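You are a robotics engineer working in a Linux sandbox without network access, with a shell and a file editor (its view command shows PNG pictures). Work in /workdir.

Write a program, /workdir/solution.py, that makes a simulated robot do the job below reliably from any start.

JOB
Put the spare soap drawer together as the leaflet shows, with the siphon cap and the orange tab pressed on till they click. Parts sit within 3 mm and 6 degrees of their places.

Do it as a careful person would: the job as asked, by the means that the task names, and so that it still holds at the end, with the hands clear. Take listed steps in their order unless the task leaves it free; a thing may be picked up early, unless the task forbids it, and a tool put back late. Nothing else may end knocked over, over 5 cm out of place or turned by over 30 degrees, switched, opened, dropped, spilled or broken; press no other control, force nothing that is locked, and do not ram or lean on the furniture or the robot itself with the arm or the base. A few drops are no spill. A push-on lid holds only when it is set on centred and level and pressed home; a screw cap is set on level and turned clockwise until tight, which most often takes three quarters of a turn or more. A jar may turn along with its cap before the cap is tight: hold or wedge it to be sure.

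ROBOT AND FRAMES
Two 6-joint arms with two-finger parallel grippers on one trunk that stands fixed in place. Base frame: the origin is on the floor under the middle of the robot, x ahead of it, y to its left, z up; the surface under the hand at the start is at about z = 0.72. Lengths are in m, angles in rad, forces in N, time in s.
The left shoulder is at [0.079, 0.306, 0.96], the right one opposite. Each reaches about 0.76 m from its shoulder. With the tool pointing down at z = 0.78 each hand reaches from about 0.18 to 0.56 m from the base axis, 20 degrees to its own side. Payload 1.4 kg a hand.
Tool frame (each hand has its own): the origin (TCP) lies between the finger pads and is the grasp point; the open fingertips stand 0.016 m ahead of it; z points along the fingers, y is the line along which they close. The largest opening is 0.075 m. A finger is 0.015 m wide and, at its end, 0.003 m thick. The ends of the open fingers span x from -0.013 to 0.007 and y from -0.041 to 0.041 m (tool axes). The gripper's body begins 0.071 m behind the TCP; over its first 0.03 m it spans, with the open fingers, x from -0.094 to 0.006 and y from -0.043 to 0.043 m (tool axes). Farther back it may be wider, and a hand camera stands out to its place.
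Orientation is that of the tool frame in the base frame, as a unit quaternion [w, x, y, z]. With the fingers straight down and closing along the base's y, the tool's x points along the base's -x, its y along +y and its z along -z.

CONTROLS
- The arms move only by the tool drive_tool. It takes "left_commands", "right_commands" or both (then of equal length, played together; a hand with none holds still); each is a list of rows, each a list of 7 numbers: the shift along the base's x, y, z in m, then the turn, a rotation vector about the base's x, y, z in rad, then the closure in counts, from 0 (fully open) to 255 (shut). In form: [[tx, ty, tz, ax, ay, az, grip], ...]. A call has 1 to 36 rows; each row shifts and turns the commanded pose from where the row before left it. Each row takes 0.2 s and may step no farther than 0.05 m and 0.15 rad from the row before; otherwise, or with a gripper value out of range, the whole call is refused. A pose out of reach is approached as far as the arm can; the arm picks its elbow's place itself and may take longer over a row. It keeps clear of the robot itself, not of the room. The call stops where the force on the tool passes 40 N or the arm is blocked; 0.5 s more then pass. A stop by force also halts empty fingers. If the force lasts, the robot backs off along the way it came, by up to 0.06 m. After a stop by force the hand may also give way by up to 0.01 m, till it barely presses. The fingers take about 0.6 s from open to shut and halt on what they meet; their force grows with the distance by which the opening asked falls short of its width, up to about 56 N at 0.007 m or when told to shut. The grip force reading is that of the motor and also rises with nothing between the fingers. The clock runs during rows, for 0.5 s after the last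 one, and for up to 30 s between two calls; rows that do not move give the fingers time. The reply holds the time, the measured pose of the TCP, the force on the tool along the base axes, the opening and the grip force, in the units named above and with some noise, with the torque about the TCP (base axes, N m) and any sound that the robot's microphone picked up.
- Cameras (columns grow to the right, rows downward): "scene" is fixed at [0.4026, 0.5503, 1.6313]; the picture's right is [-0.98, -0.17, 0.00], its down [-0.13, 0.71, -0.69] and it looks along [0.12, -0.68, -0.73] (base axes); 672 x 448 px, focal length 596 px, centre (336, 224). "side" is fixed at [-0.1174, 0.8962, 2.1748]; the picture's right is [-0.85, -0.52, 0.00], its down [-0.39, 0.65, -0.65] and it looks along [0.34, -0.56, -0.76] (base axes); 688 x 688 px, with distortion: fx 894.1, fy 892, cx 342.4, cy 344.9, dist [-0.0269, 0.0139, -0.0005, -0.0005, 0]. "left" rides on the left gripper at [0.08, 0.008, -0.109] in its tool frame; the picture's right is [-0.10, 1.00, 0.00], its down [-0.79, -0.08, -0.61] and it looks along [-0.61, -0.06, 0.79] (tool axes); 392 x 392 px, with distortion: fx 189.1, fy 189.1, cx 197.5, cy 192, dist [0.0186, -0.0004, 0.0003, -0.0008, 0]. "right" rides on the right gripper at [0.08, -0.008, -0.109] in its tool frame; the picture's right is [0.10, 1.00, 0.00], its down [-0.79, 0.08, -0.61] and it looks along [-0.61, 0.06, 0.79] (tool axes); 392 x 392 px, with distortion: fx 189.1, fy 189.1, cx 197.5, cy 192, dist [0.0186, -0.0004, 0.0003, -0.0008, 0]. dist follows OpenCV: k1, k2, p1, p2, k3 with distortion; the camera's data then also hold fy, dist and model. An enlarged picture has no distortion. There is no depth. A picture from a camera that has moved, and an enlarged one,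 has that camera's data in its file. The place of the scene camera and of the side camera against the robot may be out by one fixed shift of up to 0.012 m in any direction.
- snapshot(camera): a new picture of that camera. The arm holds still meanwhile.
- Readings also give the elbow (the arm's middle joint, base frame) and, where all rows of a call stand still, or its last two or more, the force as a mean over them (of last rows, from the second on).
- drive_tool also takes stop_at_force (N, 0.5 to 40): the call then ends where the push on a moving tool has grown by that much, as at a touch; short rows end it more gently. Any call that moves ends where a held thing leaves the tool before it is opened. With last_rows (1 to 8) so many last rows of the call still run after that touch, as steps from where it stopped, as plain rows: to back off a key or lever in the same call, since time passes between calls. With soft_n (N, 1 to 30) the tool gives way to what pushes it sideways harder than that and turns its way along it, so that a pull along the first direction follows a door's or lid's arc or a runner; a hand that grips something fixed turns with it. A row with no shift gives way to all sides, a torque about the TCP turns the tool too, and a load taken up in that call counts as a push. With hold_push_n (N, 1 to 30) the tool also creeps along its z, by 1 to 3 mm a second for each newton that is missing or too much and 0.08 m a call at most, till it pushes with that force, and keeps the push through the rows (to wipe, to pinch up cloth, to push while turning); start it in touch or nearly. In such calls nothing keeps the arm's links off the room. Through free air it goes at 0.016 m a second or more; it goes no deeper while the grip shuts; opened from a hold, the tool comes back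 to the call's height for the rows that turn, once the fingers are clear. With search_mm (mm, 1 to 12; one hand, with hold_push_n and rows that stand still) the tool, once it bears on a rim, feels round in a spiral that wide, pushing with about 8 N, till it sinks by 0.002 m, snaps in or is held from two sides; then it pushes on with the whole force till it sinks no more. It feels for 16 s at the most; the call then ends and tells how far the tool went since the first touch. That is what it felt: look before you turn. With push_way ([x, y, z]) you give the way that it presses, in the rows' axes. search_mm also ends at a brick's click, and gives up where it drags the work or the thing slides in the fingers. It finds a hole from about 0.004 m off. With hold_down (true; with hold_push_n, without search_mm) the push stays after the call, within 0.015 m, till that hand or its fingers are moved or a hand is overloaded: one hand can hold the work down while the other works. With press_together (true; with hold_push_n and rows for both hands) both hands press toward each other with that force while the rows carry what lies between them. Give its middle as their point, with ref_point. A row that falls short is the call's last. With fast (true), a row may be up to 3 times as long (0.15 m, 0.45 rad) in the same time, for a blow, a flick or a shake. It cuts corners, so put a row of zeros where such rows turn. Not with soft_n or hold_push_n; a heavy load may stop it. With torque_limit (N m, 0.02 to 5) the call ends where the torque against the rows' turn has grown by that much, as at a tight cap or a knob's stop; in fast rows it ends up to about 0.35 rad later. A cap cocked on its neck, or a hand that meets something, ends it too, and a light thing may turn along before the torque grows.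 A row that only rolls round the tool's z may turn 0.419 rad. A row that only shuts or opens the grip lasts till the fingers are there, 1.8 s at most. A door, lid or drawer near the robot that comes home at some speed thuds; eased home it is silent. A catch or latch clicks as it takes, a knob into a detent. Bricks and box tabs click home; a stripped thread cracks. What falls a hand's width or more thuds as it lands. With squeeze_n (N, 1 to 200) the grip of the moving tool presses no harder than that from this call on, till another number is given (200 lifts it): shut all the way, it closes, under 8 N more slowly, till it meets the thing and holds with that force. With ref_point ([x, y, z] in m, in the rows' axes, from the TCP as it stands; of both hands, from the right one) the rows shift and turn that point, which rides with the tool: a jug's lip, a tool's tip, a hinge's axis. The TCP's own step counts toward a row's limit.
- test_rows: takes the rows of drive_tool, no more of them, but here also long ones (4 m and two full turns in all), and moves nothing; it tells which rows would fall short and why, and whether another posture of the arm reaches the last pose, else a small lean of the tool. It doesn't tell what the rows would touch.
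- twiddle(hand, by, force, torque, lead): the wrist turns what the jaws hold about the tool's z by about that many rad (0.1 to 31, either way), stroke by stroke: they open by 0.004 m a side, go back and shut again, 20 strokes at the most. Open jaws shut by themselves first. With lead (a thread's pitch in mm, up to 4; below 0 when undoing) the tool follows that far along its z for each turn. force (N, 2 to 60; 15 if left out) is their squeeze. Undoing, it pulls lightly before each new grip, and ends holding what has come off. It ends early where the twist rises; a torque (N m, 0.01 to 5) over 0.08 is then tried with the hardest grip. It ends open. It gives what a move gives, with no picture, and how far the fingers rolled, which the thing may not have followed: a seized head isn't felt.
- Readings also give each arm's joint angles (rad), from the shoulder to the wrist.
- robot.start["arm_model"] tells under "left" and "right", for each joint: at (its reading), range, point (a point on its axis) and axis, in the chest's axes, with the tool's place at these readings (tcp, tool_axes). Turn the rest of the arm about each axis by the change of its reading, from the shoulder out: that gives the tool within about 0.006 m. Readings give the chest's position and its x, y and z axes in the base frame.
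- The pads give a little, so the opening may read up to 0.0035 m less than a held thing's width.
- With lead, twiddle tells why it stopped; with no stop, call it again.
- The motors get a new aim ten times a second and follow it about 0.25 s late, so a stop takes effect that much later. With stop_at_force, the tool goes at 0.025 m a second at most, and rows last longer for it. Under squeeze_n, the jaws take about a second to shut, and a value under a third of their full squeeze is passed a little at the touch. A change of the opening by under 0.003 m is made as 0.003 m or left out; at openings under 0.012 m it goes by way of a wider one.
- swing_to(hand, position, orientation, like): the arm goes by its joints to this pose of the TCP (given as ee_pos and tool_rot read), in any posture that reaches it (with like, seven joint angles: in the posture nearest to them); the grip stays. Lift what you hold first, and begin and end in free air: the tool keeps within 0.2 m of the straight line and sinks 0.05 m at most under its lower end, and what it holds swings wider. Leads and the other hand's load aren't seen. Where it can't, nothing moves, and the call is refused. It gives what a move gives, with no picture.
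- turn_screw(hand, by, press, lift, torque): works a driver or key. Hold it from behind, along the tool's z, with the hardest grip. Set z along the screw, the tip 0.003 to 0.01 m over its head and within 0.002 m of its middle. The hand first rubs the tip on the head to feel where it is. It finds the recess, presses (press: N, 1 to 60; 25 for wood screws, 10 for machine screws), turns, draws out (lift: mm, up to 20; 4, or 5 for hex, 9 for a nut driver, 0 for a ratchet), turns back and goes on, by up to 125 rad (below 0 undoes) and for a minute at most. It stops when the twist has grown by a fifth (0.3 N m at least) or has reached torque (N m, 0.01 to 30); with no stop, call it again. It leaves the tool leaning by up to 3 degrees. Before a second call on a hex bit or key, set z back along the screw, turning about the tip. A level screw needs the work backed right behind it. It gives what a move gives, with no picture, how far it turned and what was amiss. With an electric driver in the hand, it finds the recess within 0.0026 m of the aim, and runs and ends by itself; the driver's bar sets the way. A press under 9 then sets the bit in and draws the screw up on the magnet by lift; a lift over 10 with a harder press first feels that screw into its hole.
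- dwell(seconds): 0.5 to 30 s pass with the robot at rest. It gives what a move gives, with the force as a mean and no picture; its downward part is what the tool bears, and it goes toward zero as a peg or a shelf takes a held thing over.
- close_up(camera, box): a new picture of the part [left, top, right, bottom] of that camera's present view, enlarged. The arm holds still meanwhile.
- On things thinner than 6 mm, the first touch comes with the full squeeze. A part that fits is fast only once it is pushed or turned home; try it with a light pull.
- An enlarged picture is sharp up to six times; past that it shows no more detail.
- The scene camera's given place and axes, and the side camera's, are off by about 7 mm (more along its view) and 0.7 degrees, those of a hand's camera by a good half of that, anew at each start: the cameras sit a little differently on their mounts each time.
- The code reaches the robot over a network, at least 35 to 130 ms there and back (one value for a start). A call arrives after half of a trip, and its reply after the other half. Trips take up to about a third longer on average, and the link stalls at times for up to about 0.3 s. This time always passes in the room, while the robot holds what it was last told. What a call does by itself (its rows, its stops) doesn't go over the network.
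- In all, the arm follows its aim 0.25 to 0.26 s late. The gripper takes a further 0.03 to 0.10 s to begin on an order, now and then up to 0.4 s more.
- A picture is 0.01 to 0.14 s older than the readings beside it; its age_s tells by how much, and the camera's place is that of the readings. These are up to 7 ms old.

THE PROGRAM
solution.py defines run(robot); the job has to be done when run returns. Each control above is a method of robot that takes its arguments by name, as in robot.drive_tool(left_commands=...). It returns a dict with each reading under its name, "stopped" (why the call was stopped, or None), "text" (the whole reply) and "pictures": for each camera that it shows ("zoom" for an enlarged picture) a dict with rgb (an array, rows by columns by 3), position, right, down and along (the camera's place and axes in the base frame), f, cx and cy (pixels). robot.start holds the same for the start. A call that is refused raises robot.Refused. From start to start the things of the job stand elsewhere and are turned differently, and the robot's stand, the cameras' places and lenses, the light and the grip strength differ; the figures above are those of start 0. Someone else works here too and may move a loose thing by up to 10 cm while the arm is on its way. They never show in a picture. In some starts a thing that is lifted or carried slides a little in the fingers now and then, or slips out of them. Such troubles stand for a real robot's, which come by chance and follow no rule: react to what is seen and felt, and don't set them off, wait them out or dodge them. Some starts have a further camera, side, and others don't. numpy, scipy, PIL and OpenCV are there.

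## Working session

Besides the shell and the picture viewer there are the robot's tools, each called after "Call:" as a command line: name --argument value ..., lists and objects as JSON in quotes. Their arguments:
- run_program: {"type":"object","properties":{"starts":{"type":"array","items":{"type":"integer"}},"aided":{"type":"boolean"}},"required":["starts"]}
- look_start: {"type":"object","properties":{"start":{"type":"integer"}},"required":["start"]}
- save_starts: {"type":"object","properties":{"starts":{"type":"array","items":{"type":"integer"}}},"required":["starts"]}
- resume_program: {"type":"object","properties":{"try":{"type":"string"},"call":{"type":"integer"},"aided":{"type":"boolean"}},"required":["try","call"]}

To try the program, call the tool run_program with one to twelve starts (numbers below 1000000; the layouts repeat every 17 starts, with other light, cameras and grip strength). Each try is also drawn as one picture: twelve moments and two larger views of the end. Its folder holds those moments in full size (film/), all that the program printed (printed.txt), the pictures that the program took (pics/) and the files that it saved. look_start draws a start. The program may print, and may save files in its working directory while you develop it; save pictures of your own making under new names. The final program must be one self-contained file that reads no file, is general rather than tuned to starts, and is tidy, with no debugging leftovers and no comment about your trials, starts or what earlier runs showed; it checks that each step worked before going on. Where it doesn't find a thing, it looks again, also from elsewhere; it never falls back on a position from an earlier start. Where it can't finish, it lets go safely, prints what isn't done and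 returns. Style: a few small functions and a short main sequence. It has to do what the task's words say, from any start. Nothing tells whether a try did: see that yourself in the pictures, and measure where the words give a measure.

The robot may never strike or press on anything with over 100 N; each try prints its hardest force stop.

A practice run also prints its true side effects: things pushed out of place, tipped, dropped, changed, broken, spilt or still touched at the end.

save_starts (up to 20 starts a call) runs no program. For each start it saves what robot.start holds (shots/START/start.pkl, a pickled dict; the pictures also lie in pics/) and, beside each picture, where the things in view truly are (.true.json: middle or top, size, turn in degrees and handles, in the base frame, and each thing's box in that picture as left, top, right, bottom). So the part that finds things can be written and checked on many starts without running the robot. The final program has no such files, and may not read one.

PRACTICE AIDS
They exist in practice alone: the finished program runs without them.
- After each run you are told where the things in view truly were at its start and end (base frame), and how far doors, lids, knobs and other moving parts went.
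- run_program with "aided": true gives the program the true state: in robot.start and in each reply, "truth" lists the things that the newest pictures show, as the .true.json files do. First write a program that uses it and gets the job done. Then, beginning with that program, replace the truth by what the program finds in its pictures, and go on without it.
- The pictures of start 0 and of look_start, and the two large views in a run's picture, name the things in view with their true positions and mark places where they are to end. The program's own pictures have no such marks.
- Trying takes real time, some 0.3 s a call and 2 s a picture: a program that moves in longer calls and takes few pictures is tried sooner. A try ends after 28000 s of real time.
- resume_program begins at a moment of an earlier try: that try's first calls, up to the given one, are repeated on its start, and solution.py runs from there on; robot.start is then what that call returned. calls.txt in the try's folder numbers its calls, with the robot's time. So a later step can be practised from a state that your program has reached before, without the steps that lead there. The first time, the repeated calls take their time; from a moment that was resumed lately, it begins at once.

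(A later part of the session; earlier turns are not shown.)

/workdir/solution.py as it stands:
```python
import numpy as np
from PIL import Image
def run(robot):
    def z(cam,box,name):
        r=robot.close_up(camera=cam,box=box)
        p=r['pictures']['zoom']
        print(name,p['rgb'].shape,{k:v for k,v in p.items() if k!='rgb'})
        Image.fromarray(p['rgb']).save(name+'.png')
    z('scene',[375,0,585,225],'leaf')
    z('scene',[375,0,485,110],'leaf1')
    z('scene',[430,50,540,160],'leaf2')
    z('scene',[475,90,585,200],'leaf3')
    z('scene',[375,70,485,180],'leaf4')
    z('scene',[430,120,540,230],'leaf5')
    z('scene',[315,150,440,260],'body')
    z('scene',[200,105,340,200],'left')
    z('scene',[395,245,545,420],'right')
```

```bash
cd /workdir; ls -R runs/002_start4; cd runs/002_start4; python3 -c "
from PIL import Image
import glob
n=['leaf','leaf1','leaf2','leaf3','leaf4','leaf5','body','left','right']
W=Image.new('RGB',(672*3,448*3))
for s,k in enumerate(n):
    im=Image.open(glob.glob(f'**/{k}.png',recursive=True)[0]); W.paste(im,(672*(s%3),448*(s//3)))
W.save('/workdir/m1.png')
"
```

```text
runs/002_start4:
body.png
calls.txt
film
film.png
leaf.png
leaf1.png
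leaf2.png
leaf3.png
leaf4.png
leaf5.png
left.png
pics
printed.txt
right.png
solution.py

runs/002_start4/film:
00_0s.png
01_0s.png
02_0s.png
03_0s.png
04_0s.png
05_0s.png
06_3s.png
07_3s.png
08_3s.png
09_3s.png
10_3s.png
11_3s.png

runs/002_start4/pics:
000_left.json
000_left.png
000_right.json
000_right.png
000_scene.json
000_scene.png
000_side.json
000_side.png
001_zoom.json
001_zoom.png
002_zoom.json
002_zoom.png
003_zoom.json
003_zoom.png
004_zoom.json
004_zoom.png
005_zoom.json
005_zoom.png
006_zoom.json
006_zoom.png
007_zoom.json
007_zoom.png
008_zoom.json
008_zoom.png
009_zoom.json
009_zoom.png
```

View /workdir/m1.png

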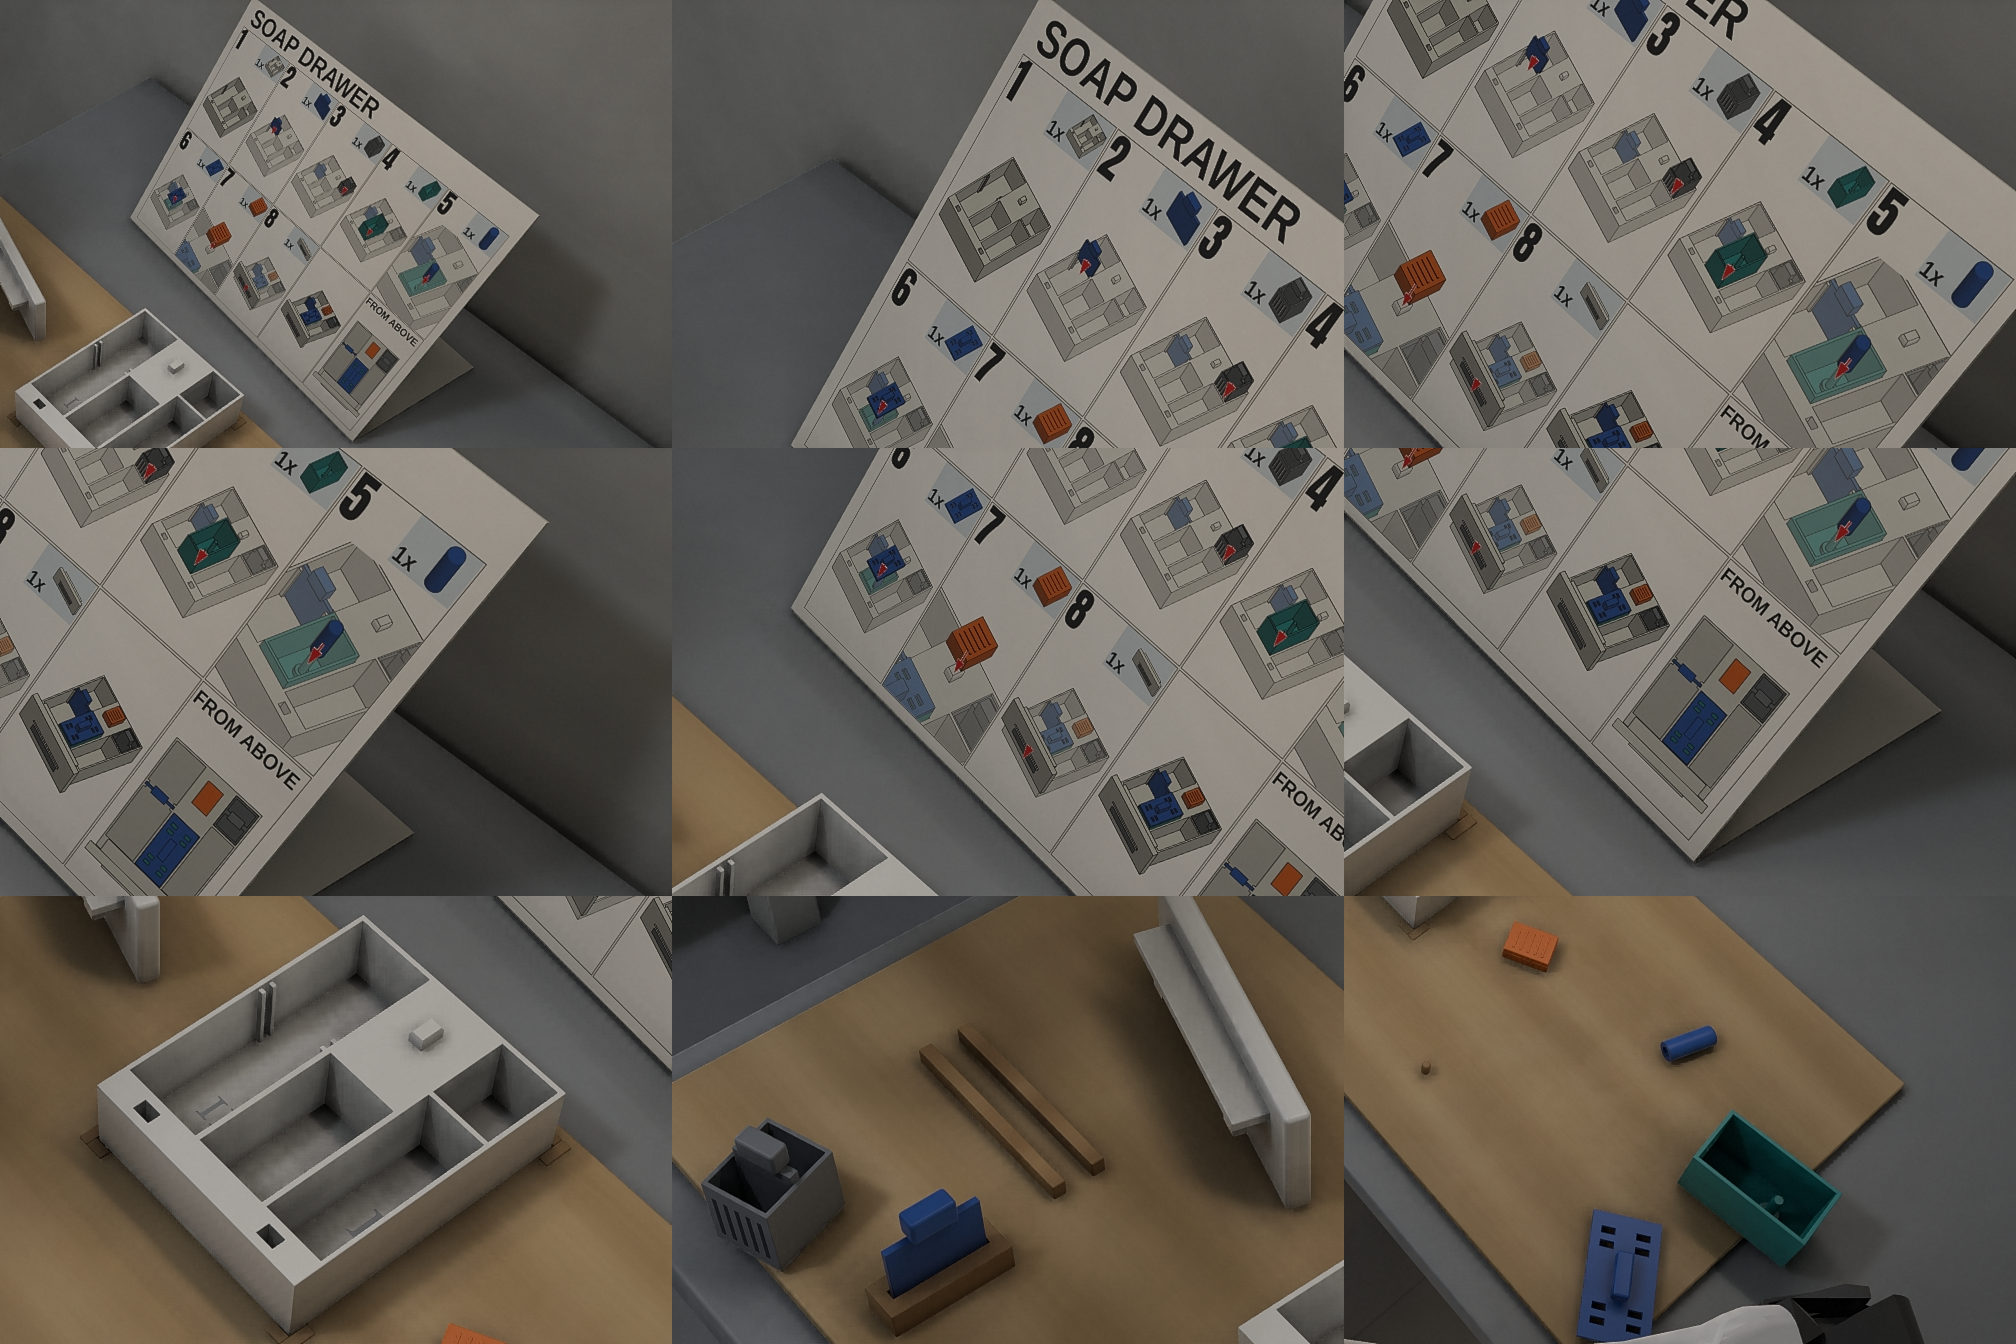

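```bash
cd /workdir; cat > kin0.py <<'E'
import pickle, numpy as np
from scipy.spatial.transform import Rotation as Rot
np.set_printoptions(precision=5,suppress=True,linewidth=160)
for s in [0,3,7]:
  st=pickle.load(open(f'shots/{s}/start.pkl','rb'))
  for h in ['left','right']:
    m=st['arm_model'][h]
    at=np.array(m['at']);P=np.array(m['point']);A=np.array(m['axis'])
    ref=np.array([0,0,0,np.pi/2,np.pi/2,np.pi/2,0])
    T=np.eye(4);out=[]
    for i in range(7):
        if i==2: continue
        a=A[i]/np.linalg.norm(A[i])
        out.append(np.r_[T[:3,:3]@P[i]+T[:3,3],T[:3,:3]@a])
        R=Rot.from_rotvec(a*(ref[i]-at[i])).as_matrix();E=np.eye(4);E[:3,:3]=R;E[:3,3]=P[i]-R@P[i];T=T@E
    print(s,h);print(np.array(out));print(T[:3,:3]@np.array(m['tcp'])+T[:3,3]);print((T[:3,:3]@np.array(m['tool_axes']).T).T.ravel())
for s in range(17):
  st=pickle.load(open(f'shots/{s}/start.pkl','rb'))
  print(s,[(k,p['rgb'].shape[:2],p['f'],p['cx'],p['cy'],np.round(p.get('dist',[0])[0],3)) for k,p in st['pictures'].items() if k!='scene'], st['pictures']['side']['position'])
E
python3 kin0.py
```

```text
0 left
[[ 0.06     0.3     -0.0409   0.       0.      -1.     ]
 [ 0.08002  0.29995  0.       0.0001   1.       0.     ]
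 [ 0.08     0.29998  0.26399  0.0001   1.       0.     ]
 [ 0.32503  0.30001  0.32395  0.0001   1.       0.     ]
 [ 0.36451  0.30003  0.24998  1.      -0.00006 -0.00004]
 [ 0.32501  0.30003  0.21463 -0.00002 -0.00008  1.     ]]
[0.28106 0.29997 0.08368]
[-0.99999  0.00004  0.00003  0.00006  0.99997  0.00004  0.00002  0.00008 -1.00003]
0 right
[[ 0.06    -0.3     -0.0409   0.       0.       1.     ]
 [ 0.07995 -0.30001  0.       0.00003  1.       0.     ]
 [ 0.08    -0.29996  0.26401  0.00003  1.       0.     ]
 [ 0.32501 -0.29996  0.32397  0.00003  1.       0.     ]
 [ 0.36448 -0.30004  0.25001 -1.       0.00003  0.00005]
 [ 0.32504 -0.30007  0.21466 -0.00003  0.      -1.     ]]
[ 0.28106 -0.29999  0.08369]
[-1.00001  0.00017  0.00007  0.00016  1.00005 -0.00001 -0.00003  0.      -1.00004]
3 left
[[ 0.06     0.3     -0.0409   0.       0.      -1.     ]
 [ 0.08001  0.30002  0.       0.00001  1.       0.     ]
 [ 0.07998  0.29998  0.26401  0.00001  1.      -0.     ]
 [ 0.32503  0.29999  0.32399  0.00001  1.      -0.     ]
 [ 0.36446  0.30004  0.24996  1.      -0.00001 -0.00016]
 [ 0.32497  0.29997  0.21469  0.00012  0.00007  1.     ]]
[0.28104 0.29995 0.08367]
[-1.00002 -0.00006  0.00009 -0.00007  1.00003 -0.00006 -0.00012 -0.00007 -1.00001]
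3 right
[[ 0.06    -0.3     -0.0409   0.       0.       1.     ]
 [ 0.07995 -0.29997 -0.       0.00007  1.       0.     ]
 [ 0.08001 -0.29996  0.26404  0.00007  1.       0.     ]
 [ 0.32501 -0.30003  0.32408  0.00007  1.       0.     ]
 [ 0.36448 -0.30003  0.24999 -1.       0.00012 -0.00007]
 [ 0.32495 -0.30006  0.21477  0.00004  0.00009 -1.     ]]
[ 0.281   -0.30007  0.0837 ]
[-1.00001  0.00002 -0.00002  0.00004  1.00003  0.00008  0.00004  0.00009 -0.99998]
7 left
[[ 0.06     0.3     -0.0409   0.       0.      -1.     ]
 [ 0.08002  0.30003  0.      -0.00012  1.       0.     ]
 [ 0.07998  0.29994  0.264   -0.00012  1.      -0.     ]
 [ 0.32499  0.30001  0.32403 -0.00012  1.      -0.     ]
 [ 0.36451  0.30001  0.24995  1.       0.00012  0.00004]
 [ 0.32502  0.29999  0.21472 -0.00002 -0.00004  1.     ]]
[0.28094 0.29998 0.08374]
[-1.00004 -0.00003 -0.00006 -0.00006  0.99995  0.       0.00002  0.00004 -0.99997]
7 right
[[ 0.06    -0.3     -0.0409   0.       0.       1.     ]
 [ 0.08006 -0.29995  0.      -0.00005  1.       0.     ]
 [ 0.08003 -0.29999  0.26402 -0.00005  1.      -0.     ]
 [ 0.325   -0.29989  0.32398 -0.00005  1.      -0.     ]
 [ 0.36444 -0.3      0.24999 -1.      -0.00005 -0.00007]
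 [ 0.32502 -0.30003  0.21468  0.00004 -0.00004 -1.     ]]
[ 0.281   -0.3      0.08365]
[-1.00004 -0.00007 -0.00008 -0.00011  0.99996 -0.00007  0.00004 -0.00004 -0.99995]
0 [('right', (392, 392), 189.1, 197.5, 192.0, np.float64(0.019)), ('left', (392, 392), 189.1, 197.5, 192.0, np.float64(0.019)), ('side', (688, 688), 894.1, 342.4, 344.9, np.float64(-0.027))] [-0.1174  0.8962  2.1748]
1 [('right', (392, 392), 189.1, 197.5, 192.0, np.float64(0.019)), ('left', (392, 392), 189.1, 197.5, 192.0, np.float64(0.019)), ('side', (688, 688), 894.1, 342.4, 344.9, np.float64(-0.027))] [-0.146   0.7953  2.3286]
2 [('right', (392, 392), 189.1, 197.5, 192.0, np.float64(0.019)), ('left', (392, 392), 189.1, 197.5, 192.0, np.float64(0.019)), ('side', (688, 688), 894.1, 342.4, 344.9, np.float64(-0.027))] [-0.2091  1.786   1.9832]
3 [('right', (392, 392), 189.1, 197.5, 192.0, np.float64(0.019)), ('left', (392, 392), 189.1, 197.5, 192.0, np.float64(0.019)), ('side', (688, 688), 626.1, 342.4, 344.9, np.float64(-0.027))] [ 0.2471 -0.2239  1.7743]
4 [('right', (392, 392), 189.1, 197.5, 192.0, np.float64(0.019)), ('left', (392, 392), 189.1, 197.5, 192.0, np.float64(0.019)), ('side', (688, 688), 666.9, 342.4, 344.9, np.float64(-0.027))] [0.5706 0.6214 1.6837]
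5 [('right', (392, 392), 189.1, 197.5, 192.0, np.float64(0.019)), ('left', (392, 392), 189.1, 197.5, 192.0, np.float64(0.019)), ('side', (688, 688), 526.1, 342.4, 344.9, np.float64(-0.027))] [0.2175 0.0727 1.832 ]
6 [('right', (392, 392), 189.1, 197.5, 192.0, np.float64(0.019)), ('left', (392, 392), 189.1, 197.5, 192.0, np.float64(0.019)), ('side', (688, 688), 894.1, 342.4, 344.9, np.float64(-0.027))] [0.5181 1.3875 1.8221]
7 [('right', (392, 392), 189.1, 197.5, 192.0, np.float64(0.019)), ('left', (392, 392), 189.1, 197.5, 192.0, np.float64(0.019)), ('side', (688, 688), 894.1, 342.4, 344.9, np.float64(-0.027))] [-0.1538  0.9978  1.9976]
8 [('right', (392, 392), 189.1, 197.5, 192.0, np.float64(0.019)), ('left', (392, 392), 189.1, 197.5, 192.0, np.float64(0.019)), ('side', (688, 688), 894.1, 342.4, 344.9, np.float64(-0.027))] [-0.2234  0.7011  2.2895]
9 [('right', (392, 392), 189.1, 197.5, 192.0, np.float64(0.019)), ('left', (392, 392), 189.1, 197.5, 192.0, np.float64(0.019)), ('side', (688, 688), 894.1, 342.4, 344.9, np.float64(-0.027))] [-0.0505  0.7849  1.6394]
10 [('right', (392, 392), 189.1, 197.5, 192.0, np.float64(0.019)), ('left', (392, 392), 189.1, 197.5, 192.0, np.float64(0.019)), ('side', (688, 688), 595.2, 342.4, 344.9, np.float64(-0.027))] [0.6825 0.5385 1.559 ]
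11 [('right', (392, 392), 189.1, 197.5, 192.0, np.float64(0.019)), ('left', (392, 392), 189.1, 197.5, 192.0, np.float64(0.019)), ('side', (688, 688), 894.1, 342.4, 344.9, np.float64(-0.027))] [0.9533 0.6704 1.8857]
12 [('right', (392, 392), 189.1, 197.5, 192.0, np.float64(0.019)), ('left', (392, 392), 189.1, 197.5, 192.0, np.float64(0.019)), ('side', (688, 688), 869.7, 342.4, 344.9, np.float64(-0.027))] [-0.2476  0.8917  1.5012]
13 [('right', (392, 392), 189.1, 197.5, 192.0, np.float64(0.019)), ('left', (392, 392), 189.1, 197.5, 192.0, np.float64(0.019)), ('side', (688, 688), 784.3, 342.4, 344.9, np.float64(-0.027))] [0.9732 0.6023 1.8401]
14 [('right', (392, 392), 189.1, 197.5, 192.0, np.float64(0.019)), ('left', (392, 392), 189.1, 197.5, 192.0, np.float64(0.019)), ('side', (688, 688), 657.5, 342.4, 344.9, np.float64(-0.027))] [ 0.2467 -0.5906  1.674 ]
15 [('right', (392, 392), 189.1, 197.5, 192.0, np.float64(0.019)), ('left', (392, 392), 189.1, 197.5, 192.0, np.float64(0.019)), ('side', (688, 688), 894.1, 342.4, 344.9, np.float64(-0.027))] [0.0398 1.0344 1.5824]
16 [('right', (392, 392), 189.1, 197.5, 192.0, np.float64(0.019)), ('left', (392, 392), 189.1, 197.5, 192.0, np.float64(0.019)), ('side', (688, 688), 894.1, 342.4, 344.9, np.float64(-0.027))] [0.047  1.2158 1.9779]
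```

```bash
mkdir -p /workdir/src /workdir/dev; cd /workdir; cat > dev/base.py <<'E'
import numpy as np, cv2, pickle, time
from scipy.spatial.transform import Rotation as Rot
np.set_printoptions(precision=4,suppress=True,linewidth=170)
def rv(v): return Rot.from_rotvec(v).as_matrix()
def rlog(R): return Rot.from_matrix(R).as_rotvec()
def pose(p=(0,0,0),R=np.eye(3)):
    T=np.eye(4);T[:3,:3]=R;T[:3,3]=p;return T
def inv(T): return pose(-T[:3,:3].T@T[:3,3],T[:3,:3].T)
def rx(a): c,s=np.cos(a),np.sin(a);return np.array([[1,0,0],[0,c,-s],[0,s,c]])
def ry(a): c,s=np.cos(a),np.sin(a);return np.array([[c,0,s],[0,1,0],[-s,0,c]])
def rz(a): c,s=np.cos(a),np.sin(a);return np.array([[c,-s,0],[s,c,0],[0,0,1]])
DOWN=np.diag([-1.,1,-1])
LIM=np.array([[-2.583,3.019],[-1.535,2.059],[0.035,3.054],[-1.535,1.535],[0.035,3.106],[-2.059,2.059]])
def sgn(h): return 1 if h=='left' else -1
def fk(h,q):
    s=sgn(h);R=rz(-s*q[0]);p=np.array([.06,.3*s,.96])+R@[.02,0,0]
    R=R@ry(q[1]);p=p+R@[0,0,.264]
    R=R@ry(q[2]-np.pi/2);p=p+R@[.245,0,.06]
    R=R@ry(q[3]-np.pi/2);p=p+R@[0,0,-.074]
    R=R@rx(s*(q[4]-np.pi/2))@rz(s*q[5]);p=p+R@[-.044,0,-.1663]
    return pose(p,R@DOWN)
def ik(h,T):
    s=sgn(h);R=T[:3,:3]@DOWN;W=T[:3,3]-R@[-.044,0,-.1663]-[.06,.3*s,.96]
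    a=np.arctan2(W[1],W[0]);M=rz(-a)@R
    yaw=np.arcsin(np.clip(-M[1,2],-1,1));pit=np.arctan2(M[0,2],M[2,2]);roll=np.arctan2(M[1,0],M[1,1])
    r=np.hypot(W[0],W[1])-.02+.074*np.sin(pit);z=W[2]+.074*np.cos(pit)
    l1,l2,b=.264,np.hypot(.245,.06),np.arctan2(.06,.245);d=np.hypot(r,z)
    c=(d*d-l1*l1-l2*l2)/(2*l1*l2)
    if abs(c)>1: return None
    e=np.arccos(c);q2=np.arctan2(r,z)-np.arctan2(l2*np.sin(e),l1+l2*c);q3=e+b
    return np.array([-s*a,q2,q3,pit+np.pi-q2-q3,np.pi/2+s*yaw,s*roll])
def ok(q,m=0.03): return q is not None and np.all(q>LIM[:,0]+m) and np.all(q<LIM[:,1]-m)
def joints(r,h): return np.array(r[h+'_joint angles'])[[0,1,3,4,5,6]]
def tool(r,h):
    w,x,y,z=r[h+'_tool_rot'];return pose(r[h+'_ee_pos'],Rot.from_quat([x,y,z,w]).as_matrix())
def quat(R):
    x,y,z,w=Rot.from_matrix(R).as_quat();return [w,x,y,z]
def campose(p):
    R=np.array([p['right'],p['down'],p['along']]).T;U,_,V=np.linalg.svd(R);return pose(p['position'],U@V)
def proj(p,X):
    C=inv(campose(p));Y=np.atleast_2d(X)@C[:3,:3].T+C[:3,3];x,y=Y[:,0]/Y[:,2],Y[:,1]/Y[:,2]
    if p.get('dist') is not None:
        k1,k2,p1,p2,k3=p['dist'];r2=x*x+y*y;k=1+k1*r2+k2*r2*r2+k3*r2**3
        x,y=x*k+2*p1*x*y+p2*(r2+2*x*x),y*k+p1*(r2+2*y*y)+2*p2*x*y
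    return np.c_[p['f']*x+p['cx'],p.get('fy',p['f'])*y+p['cy']]
E
python3 - <<'E'
import sys; sys.path.insert(0,'dev')
from base import *
for s in [0,3,7]:
  st=pickle.load(open(f'shots/{s}/start.pkl','rb'))
  for h in ['left','right']:
    q=joints(st,h);T=tool(st,h);F=fk(h,q);print(F[:3,3]-T[:3,3],rlog(F[:3,:3]@T[:3,:3].T),ik(h,T)-q)
    C=inv(T)@campose(st['pictures'][h]);print(C[:3].ravel())
q=np.array([.3,.5,1.,.4,2.1,-1.2]);print(ik('left',fk('left',q)),ik('right',fk('right',q)))
E
cat > dev/exp1.py <<'E'
def run(robot):
    r=robot.start;h='right'
    def show(tag,r,C):
        T=tool(r,h);q=joints(r,h);qc=ik(h,C)
        print(tag,'t%.1f'%r['clock'],'dp',(T[:3,3]-C[:3,3])*1000,'dr',np.degrees(rlog(T[:3,:3]@C[:3,:3].T)).round(2),'dq',np.degrees(q-qc).round(2),'F',r[h+'_wrist_force'],r['stopped'])
    C=tool(r,h)
    G=pose([.5,-.15,.85],rz(.35)@ry(-.5)@DOWN)
    d=np.r_[G[:3,3]-C[:3,3],rlog(G[:3,:3]@C[:3,:3].T)]
    t0=time.time()
    r=robot.drive_tool(right_commands=[list(d/12)+[0]]*12);C=G
    print(r['text'],list(r['pictures']),time.time()-t0)
    show('go',r,C)
    r=robot.dwell(seconds=1);show('dwell',r,C)
    for k in range(2):
        r=robot.drive_tool(right_commands=[[0]*7]*2);show('zero',r,C)
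    for ax in range(3):
        for st in [1]*6+[-1]*8+[1]*2:
            d=np.zeros(7);d[ax]=st*.001;C=C.copy();C[:3,3]+=d[:3]
            r=robot.drive_tool(right_commands=[list(d),[0]*7]);show('ax%d %d'%(ax,st),r,C)
    print(time.time()-t0)
E
cat dev/base.py dev/exp1.py > solution.py
```

```text
[-0.0002 -0.0001 -0.0003] [-0.0007  0.0026 -0.0001] [-0.0001 -0.0017  0.0004 -0.0013 -0.0002 -0.0001]
[-0.0979 -0.7872 -0.6088  0.0797  0.9952 -0.0775 -0.0598  0.0081 -0.0001 -0.6117  0.7911 -0.1092]
[-0.0005  0.     -0.    ] [ 0.0007  0.     -0.002 ] [ 0.0006  0.0018 -0.002   0.0002  0.0007 -0.0014]
[ 0.0966 -0.7866 -0.6099  0.0802  0.9953  0.0756  0.0602 -0.0075 -0.0012 -0.6128  0.7902 -0.1105]
[ 0.0003 -0.0001 -0.0003] [-0.0003  0.0009  0.003 ] [ 0.0007 -0.0021  0.0012  0.0001  0.0006 -0.0023]
[-0.0953 -0.7868 -0.6098  0.0797  0.9954 -0.0745 -0.0594  0.008   0.0013 -0.6127  0.7903 -0.1089]
[-0.0003 -0.0001 -0.0002] [ 0.0008  0.0014 -0.003 ] [ 0.0012 -0.001   0.0001 -0.0008  0.0001 -0.0018]
[ 0.0965 -0.7866 -0.6099  0.0799  0.9953  0.0761  0.0592 -0.0078 -0.0002 -0.6127  0.7903 -0.1107]
[-0.0001  0.0002 -0.0004] [ 0.0007 -0.0005  0.003 ] [ 0.0006  0.001  -0.0028  0.002  -0.0008 -0.0025]
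[-0.0953 -0.7866 -0.6101  0.08    0.9954 -0.0761 -0.0574  0.0081 -0.0012 -0.6128  0.7903 -0.1087]
[0.0003 0.0003 0.    ] [ 0.0017 -0.0013  0.001 ] [-0.      0.0001  0.0002  0.0017  0.0009  0.001 ]
[ 0.0992 -0.7866 -0.6094  0.0802  0.9951  0.0778  0.0615 -0.0078 -0.001  -0.6125  0.7905 -0.1109]
[ 0.3  0.5  1.   0.4  2.1 -1.2] [ 0.3  0.5  1.   0.4  2.1 -1.2]
```

Call:
run_program --starts '[4]'

```text
start 4: the program ran to its end; ended at 54 s after 52 calls; force stops 0; side effects: none; picture: runs/003_start4/film.png
truly, at the start (base frame, m): liquid gate middle [0.347, 0.318, 0.759], turned 9.0 degrees; powder sieve middle [0.295, 0.393, 0.76], turned -63.0 degrees; softener cup middle [0.554, -0.282, 0.757], turned -163.0 degrees; softener grid middle [0.438, -0.281, 0.74], turned 136.0 degrees; drawer front panel middle [0.525, 0.363, 0.763], turned 82.0 degrees; siphon cap middle [0.594, -0.164, 0.737], turned -7.0 degrees; release tab middle [0.537, -0.031, 0.736], turned 36.0 degrees
truly, at the end (base frame, m): liquid gate middle [0.347, 0.318, 0.759], turned 9.0 degrees; powder sieve middle [0.295, 0.393, 0.76], turned -63.0 degrees; softener cup middle [0.554, -0.282, 0.757], turned -163.0 degrees; softener grid middle [0.438, -0.281, 0.74], turned 136.0 degrees; drawer front panel middle [0.525, 0.363, 0.763], turned 82.0 degrees; siphon cap middle [0.594, -0.164, 0.737], turned -7.0 degrees; release tab middle [0.537, -0.031, 0.736], turned 36.0 degrees; soap drawer body middle [0.548, 0.126, 0.758], turned -81.0 degrees; soap drawer board middle [0.489, 0.117, 0.732], turned -81.0 degrees
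e
ax1 -1 t34.0 dp [-1.4  0.4  1.5] dr [0.06 0.19 0.07] dq [-0.03 -0.25 -0.03  0.52 -0.26 -0.02] F [-0.6, 0.4, 0.0] None
ax1 -1 t35.0 dp [-1.5  1.2  1.6] dr [0.06 0.19 0.07] dq [ 0.1  -0.18 -0.13  0.44 -0.2   0.09] F [0.8, -0.1, 0.3] None
ax1 -1 t35.9 dp [-1.2  1.7  1.6] dr [0.06 0.19 0.07] dq [ 0.17 -0.12 -0.23  0.59 -0.14  0.2 ] F [0.6, 1.8, 0.5] None
ax1 1 t36.9 dp [-1.4  1.2  1.6] dr [0.06 0.19 0.07] dq [ 0.1  -0.18 -0.13  0.44 -0.2   0.09] F [0.4, -0.8, 0.5] None
ax1 1 t37.9 dp [-1.5  0.4  1.6] dr [0.06 0.19 0.07] dq [-0.03 -0.25 -0.03  0.41 -0.26 -0.02] F [0.2, -1.0, 0.7] None
ax2 1 t38.9 dp [-1.6  0.6  0.6] dr [0.14 0.21 0.21] dq [-0.03 -0.16  0.08  0.21 -0.26 -0.02] F [0.1, 0.0, 0.3] None
ax2 1 t39.9 dp [-1.8  1.  -0.3] dr [0.14 0.21 0.21] dq [ 0.09 -0.07  0.19  0.13 -0.26 -0.02] F [-1.2, 0.6, -0.9] None
ax2 1 t40.8 dp [-1.6  0.5 -1.3] dr [0.14 0.21 0.21] dq [-0.03  0.02  0.29 -0.07 -0.26 -0.02] F [-0.7, 0.3, -0.4] None
ax2 1 t41.8 dp [-1.7  0.6 -2.2] dr [0.14 0.21 0.21] dq [-0.03  0.11  0.4  -0.26 -0.26 -0.02] F [-0.5, -0.5, 0.0] None
ax2 1 t42.8 dp [-1.7  0.7 -3.2] dr [0.14 0.21 0.21] dq [ 0.09  0.13  0.51 -0.46 -0.26 -0.02] F [-0.4, 0.1, -0.7] None
ax2 1 t43.8 dp [-1.2  0.2 -4.4] dr [0.06 0.19 0.07] dq [-0.03  0.28  0.62 -0.66 -0.26 -0.02] F [0.0, -0.6, -0.7] None
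ax2 -1 t44.8 dp [-1.3  0.4 -3.4] dr [0.06 0.19 0.07] dq [-0.03  0.19  0.51 -0.46 -0.26 -0.02] F [-0.7, 0.1, -0.7] None
ax2 -1 t45.7 dp [-1.4  0.5 -2.4] dr [0.14 0.21 0.21] dq [-0.03  0.11  0.4  -0.26 -0.26 -0.02] F [-0.3, -0.5, 0.0] None
ax2 -1 t46.7 dp [-1.2  0.1 -1.5] dr [0.06 0.19 0.07] dq [-0.03  0.02  0.29 -0.07 -0.26 -0.02] F [-0.7, 0.0, -0.6] None
ax2 -1 t47.7 dp [-1.3  0.4 -0.5] dr [0.06 0.19 0.07] dq [-0.03 -0.07  0.19  0.13 -0.26 -0.02] F [0.2, 0.0, 0.8] None
ax2 -1 t48.7 dp [-1.2  0.1  0.5] dr [0.06 0.19 0.07] dq [-0.03 -0.16  0.08  0.32 -0.26 -0.02] F [-0.3, -0.1, 0.3] None
ax2 -1 t49.6 dp [-1.1  0.   1.4] dr [0.06 0.19 0.07] dq [-0.03 -0.25 -0.03  0.52 -0.26 -0.02] F [0.3, 0.3, 0.4] None
ax2 -1 t50.6 dp [-1.   0.3  2.5] dr [0.06 0.19 0.07] dq [-0.03 -0.34 -0.13  0.6  -0.26 -0.02] F [0.5, 1.5, 1.3] None
ax2 -1 t51.6 dp [-0.6  1.   4.1] dr [ 0.18 -0.01  0.2 ] dq [-0.03 -0.43 -0.24  0.62 -0.26 -0.02] F [0.5, 0.2, 0.1] None
ax2 1 t52.6 dp [-0.5  0.8  3.1] dr [ 0.21 -0.01  0.09] dq [-0.03 -0.34 -0.13  0.43 -0.26 -0.02] F [-0.5, 0.2, 0.6] None
ax2 1 t53.6 dp [-0.5  0.6  2.1] dr [ 0.21 -0.01  0.09] dq [-0.03 -0.25 -0.03  0.23 -0.26 -0.02] F [0.9, 0.1, 0.1] None
32.807907819747925
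```

```bash
cd /workdir; head -60 runs/003_start4/printed.txt; head -5 runs/003_start4/calls.txt | cut -c1-300; ls runs/003_start4/pics | head -20
```

```text
clock: 3.0
left_ee_pos: [0.2291, 0.4979, 1.0033]
left_tool_rot: [0.0, -0.006, 1.0, 0.002]
left_wrist_force: [0.0, -0.7, 0.4]
left_wrist_torque: [0.01, -0.03, 0.01]
left_grip_width: 0.0749
left_grip_force: 0.0
left_joint angles: [-0.749, 0.073, 0.0, 1.656, 1.408, 1.573, -0.735]
left_elbow: [0.0891, 0.3268, 1.2231]
right_ee_pos: [0.4899, -0.1541, 0.8495]
right_tool_rot: [0.231, -0.172, 0.957, 0.046]
right_wrist_force: [-2.8, -1.1, 0.4]
right_wrist_torque: [-0.02, -0.01, 0.04]
right_grip_width: 0.0749
right_grip_force: 0.1
right_joint angles: [0.321, 0.531, 0.0, 1.707, 0.431, 1.546, -0.03]
right_elbow: [0.206, -0.252, 1.1881]
right joints allow a turn about the tool's z of: [2.094, -2.094]
chest position: [-0.0001, -0.0001, 0.9599]
chest axes: [[1.0, 0.0, 0.0], [0.0, 1.0, 0.0], [0.0, 0.0, 1.0]] [] 1.8540756702423096
go t3.0 dp [-10.1  -4.1  -0.5] dr [-0.03  1.5   0.45] dq [-0.31 -1.11  1.46  1.21 -0.77 -0.54] F [-2.8, -1.1, 0.4] None
dwell t4.6 dp [-7.4 -4.   0.3] dr [-0.01  0.77  0.43] dq [-0.31 -1.11  1.46  0.52 -0.55 -0.54] F [-2.5, -0.8, 0.5] None
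zero t5.6 dp [-7.4 -4.   0.3] dr [-0.01  0.77  0.43] dq [-0.31 -1.11  1.46  0.52 -0.55 -0.54] F [-3.2, -1.3, -0.2] None
zero t6.6 dp [-7.4 -4.   0.3] dr [-0.01  0.77  0.43] dq [-0.31 -1.11  1.46  0.52 -0.55 -0.54] F [-2.6, -1.8, -0.1] None
ax0 1 t7.5 dp [-7.  -3.3  1.6] dr [0.03 0.67 0.32] dq [-0.27 -1.3   1.48  0.41 -0.52 -0.5 ] F [-2.6, -0.7, -0.3] None
ax0 1 t8.5 dp [-5.1 -2.5  2.8] dr [0.18 0.32 0.46] dq [-0.23 -1.2   1.15  0.29 -0.5  -0.46] F [-3.1, -1.5, 0.2] None
ax0 1 t9.5 dp [-5.1 -2.1  2.9] dr [0.22 0.22 0.34] dq [-0.18 -1.27  1.29  0.17 -0.48 -0.42] F [-2.2, -0.8, -0.2] None
ax0 1 t10.5 dp [-4.7 -1.7  3.5] dr [0.24 0.11 0.34] dq [-0.14 -1.29  1.19  0.06 -0.46 -0.38] F [-2.8, -1.3, 0.0] None
ax0 1 t11.4 dp [-4.8 -1.8  2.8] dr [0.24 0.11 0.34] dq [-0.1  -1.25  1.27 -0.06 -0.44 -0.35] F [-3.8, -1.0, -0.2] None
ax0 1 t12.4 dp [-4.1 -1.   3.7] dr [ 0.29 -0.14  0.35] dq [-0.06 -1.39  1.29 -0.18 -0.42 -0.31] F [-2.1, -0.7, -0.2] None
ax0 -1 t13.4 dp [-3.2 -1.   3.7] dr [ 0.29 -0.14  0.35] dq [-0.1  -1.2   0.98 -0.06 -0.44 -0.35] F [-2.0, -1.2, 0.1] None
ax0 -1 t14.4 dp [-2.2 -0.9  3.8] dr [ 0.29 -0.14  0.35] dq [-0.14 -1.01  0.68  0.06 -0.46 -0.38] F [-0.7, -0.3, 0.2] None
ax0 -1 t15.4 dp [-1.2 -0.9  3.8] dr [ 0.29 -0.14  0.35] dq [-0.18 -0.82  0.37  0.17 -0.48 -0.42] F [-1.0, 0.0, 0.3] None
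ax0 -1 t16.4 dp [-0.3 -0.8  3.8] dr [ 0.29 -0.14  0.35] dq [-0.23 -0.63  0.06  0.29 -0.5  -0.46] F [-0.9, -0.6, 0.2] None
ax0 -1 t17.3 dp [ 0.6 -0.8  3.8] dr [ 0.29 -0.14  0.35] dq [-0.27 -0.44 -0.13  0.41 -0.52 -0.5 ] F [1.5, -0.2, 0.6] None
ax0 -1 t18.3 dp [ 1.6 -0.8  3.8] dr [ 0.29 -0.14  0.35] dq [-0.31 -0.25 -0.43  0.52 -0.55 -0.42] F [0.6, 0.2, 0.7] None
ax0 -1 t19.3 dp [ 1.1 -1.4  2.4] dr [0.24 0.11 0.34] dq [-0.36 -0.06 -0.44  0.52 -0.45 -0.46] F [1.0, -0.1, -1.0] None
ax0 -1 t20.3 dp [ 1.1 -1.6  1.6] dr [0.22 0.22 0.34] dq [-0.4   0.07 -0.57  0.63 -0.47 -0.5 ] F [1.7, -0.9, 0.5] None
ax0 1 t21.2 dp [ 0.2 -1.6  1.6] dr [0.22 0.22 0.34] dq [-0.36 -0.06 -0.33  0.52 -0.45 -0.46] F [0.8, -0.1, -0.3] None
ax0 1 t22.2 dp [-0.8 -1.6  1.6] dr [0.22 0.22 0.34] dq [-0.31 -0.25 -0.03  0.52 -0.43 -0.42] F [-0.6, 0.0, 1.0] None
ax1 1 t23.2 dp [-0.9 -2.1  1.6] dr [0.22 0.22 0.34] dq [-0.33 -0.31  0.07  0.48 -0.49 -0.42] F [-0.1, -0.4, 0.2] None
ax1 1 t24.2 dp [-1.  -2.9  1.5] dr [0.22 0.22 0.34] dq [-0.45 -0.38  0.18  0.45 -0.5  -0.53] F [-0.3, -1.0, 0.8] None
ax1 1 t25.2 dp [-1.3 -3.1  1.6] dr [0.14 0.21 0.21] dq [-0.47 -0.44  0.28  0.41 -0.56 -0.53] F [0.6, 0.6, 0.4] None
ax1 1 t26.1 dp [-1.5 -3.   1.6] dr [0.14 0.21 0.21] dq [-0.42 -0.51  0.39  0.37 -0.5  -0.58] F [-1.8, -0.3, 0.2] None
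ax1 1 t27.1 dp [-1.9 -3.3  1.7] dr [0.14 0.21 0.21] dq [-0.44 -0.57  0.49  0.33 -0.45 -0.47] F [-0.7, -1.1, 0.8] None
ax1 1 t28.1 dp [-1.9 -4.2  1.7] dr [0.14 0.21 0.21] dq [-0.56 -0.64  0.6   0.29 -0.51 -0.58] F [-1.7, -0.7, 0.2] None
ax1 -1 t29.1 dp [-1.9 -3.3  1.7] dr [0.14 0.21 0.21] dq [-0.44 -0.57  0.49  0.33 -0.45 -0.47] F [-0.2, -1.1, 0.0] None
ax1 -1 t30.1 dp [-1.8 -2.4  1.7] dr [0.14 0.21 0.21] dq [-0.31 -0.51  0.39  0.37 -0.39 -0.35] F [-1.7, -0.6, -0.2] None
ax1 -1 t31.1 dp [-1.8 -1.4  1.7] dr [0.14 0.21 0.21] dq [-0.18 -0.44  0.28  0.41 -0.33 -0.24] F [-0.6, -0.3, 0.4] None
ax1 -1 t32.0 dp [-1.8 -0.6  1.7] dr [0.14 0.21 0.21] dq [-0.05 -0.38  0.18  0.45 -0.27 -0.13] F [0.0, -0.3, 0.9] None
ax1 -1 t33.0 dp [-1.6 -0.1  1.5] dr [0.14 0.21 0.21] dq [-0.04 -0.31  0.07  0.48 -0.32 -0.13] F [-0.4, 0.1, -0.2] None
ax1 -1 t34.0 dp [-1.4  0.4  1.5] dr [0.06 0.19 0.07] dq [-0.03 -0.25 -0.03  0.52 -0.26 -0.02] F [-0.6, 0.4, 0.0] None
ax1 -1 t35.0 dp [-1.5  1.2  1.6] dr [0.06 0.19 0.07] dq [ 0.1  -0.18 -0.13  0.44 -0.2   0.09] F [0.8, -0.1, 0.3] None
ax1 -1 t35.9 dp [-1.2  1.7  1.6] dr [0.06 0.19 0.07] dq [ 0.17 -0.12 -0.23  0.59 -0.14  0.2 ] F [0.6, 1.8, 0.5] None
ax1 1 t36.9 dp [-1.4  1.2  1.6] dr [0.06 0.19 0.07] dq [ 0.1  -0.18 -0.13  0.44 -0.2   0.09] F [0.4, -0.8, 0.5] None
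ax1 1 t37.9 dp [-1.5  0.4  1.6] dr [0.06 0.19 0.07] dq [-0.03 -0.25 -0.03  0.41 -0.26 -0.02] F [0.2, -1.0, 0.7] None
ax2 1 t38.9 dp [-1.6  0.6  0.6] dr [0.14 0.21 0.21] dq [-0.03 -0.16  0.08  0.21 -0.26 -0.02] F [0.1, 0.0, 0.3] None
ax2 1 t39.9 dp [-1.8  1.  -0.3] dr [0.14 0.21 0.21] dq [ 0.09 -0.07  0.19  0.13 -0.26 -0.02] F [-1.2, 0.6, -0.9] None
ax2 1 t40.8 dp [-1.6  0.5 -1.3] dr [0.14 0.21 0.21] dq [-0.03  0.02  0.29 -0.07 -0.26 -0.02] F [-0.7, 0.3, -0.4] None
ax2 1 t41.8 dp [-1.7  0.6 -2.2] dr [0.14 0.21 0.21] dq [-0.03  0.11  0.4  -0.26 -0.26 -0.02] F [-0.5, -0.5, 0.0] None
1 3.0 s drive_tool
2 4.6 s dwell
3 5.6 s drive_tool
4 6.6 s drive_tool
5 7.5 s drive_tool
000_left.json
000_left.png
000_right.json
000_right.png
000_scene.json
000_scene.png
000_side.json
000_side.png
```

```bash
cd /workdir; cat > dev/exp2.py <<'E'
def run(robot):
    r=robot.start;out=[]
    th={t['name']:t for t in r['truth']} if isinstance(r['truth'],list) else r['truth']
    print(th.keys())
    g=th['liquid gate'];a=np.radians(g['yaw'])
    B=np.array(g['centre'])+rz(a)@[.171,-.219,0]
    tg={k.split()[-1]:np.array(t['centre']) for k,t in th.items() if 'board' not in k and 'door' not in k}
    tg['body']=B
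    for cam in ['scene','side']:
        if cam not in r['pictures']: continue
        p=r['pictures'][cam];H,W=p['rgb'].shape[:2]
        for k,c in tg.items():
            u=proj(p,c)[0];d=np.linalg.norm(c-p['position'])
            hh=max(H/12,{'body':.125,'panel':.09}.get(k,.055)*p['f']/d);hw=hh*W/H
            if not(0<u[0]<W and 0<u[1]<H): continue
            u=np.clip(u,[hw,hh],[W-hw,H-hh])
            z=robot.close_up(camera=cam,box=[int(u[0]-hw),int(u[1]-hh),int(u[0]+hw),int(u[1]+hh)])['pictures']['zoom']
            out.append((cam,k,z))
    pickle.dump((th,out),open('zooms.pkl','wb'))
E
cat dev/base.py dev/exp2.py > solution.py
```

```text
(no output)
```

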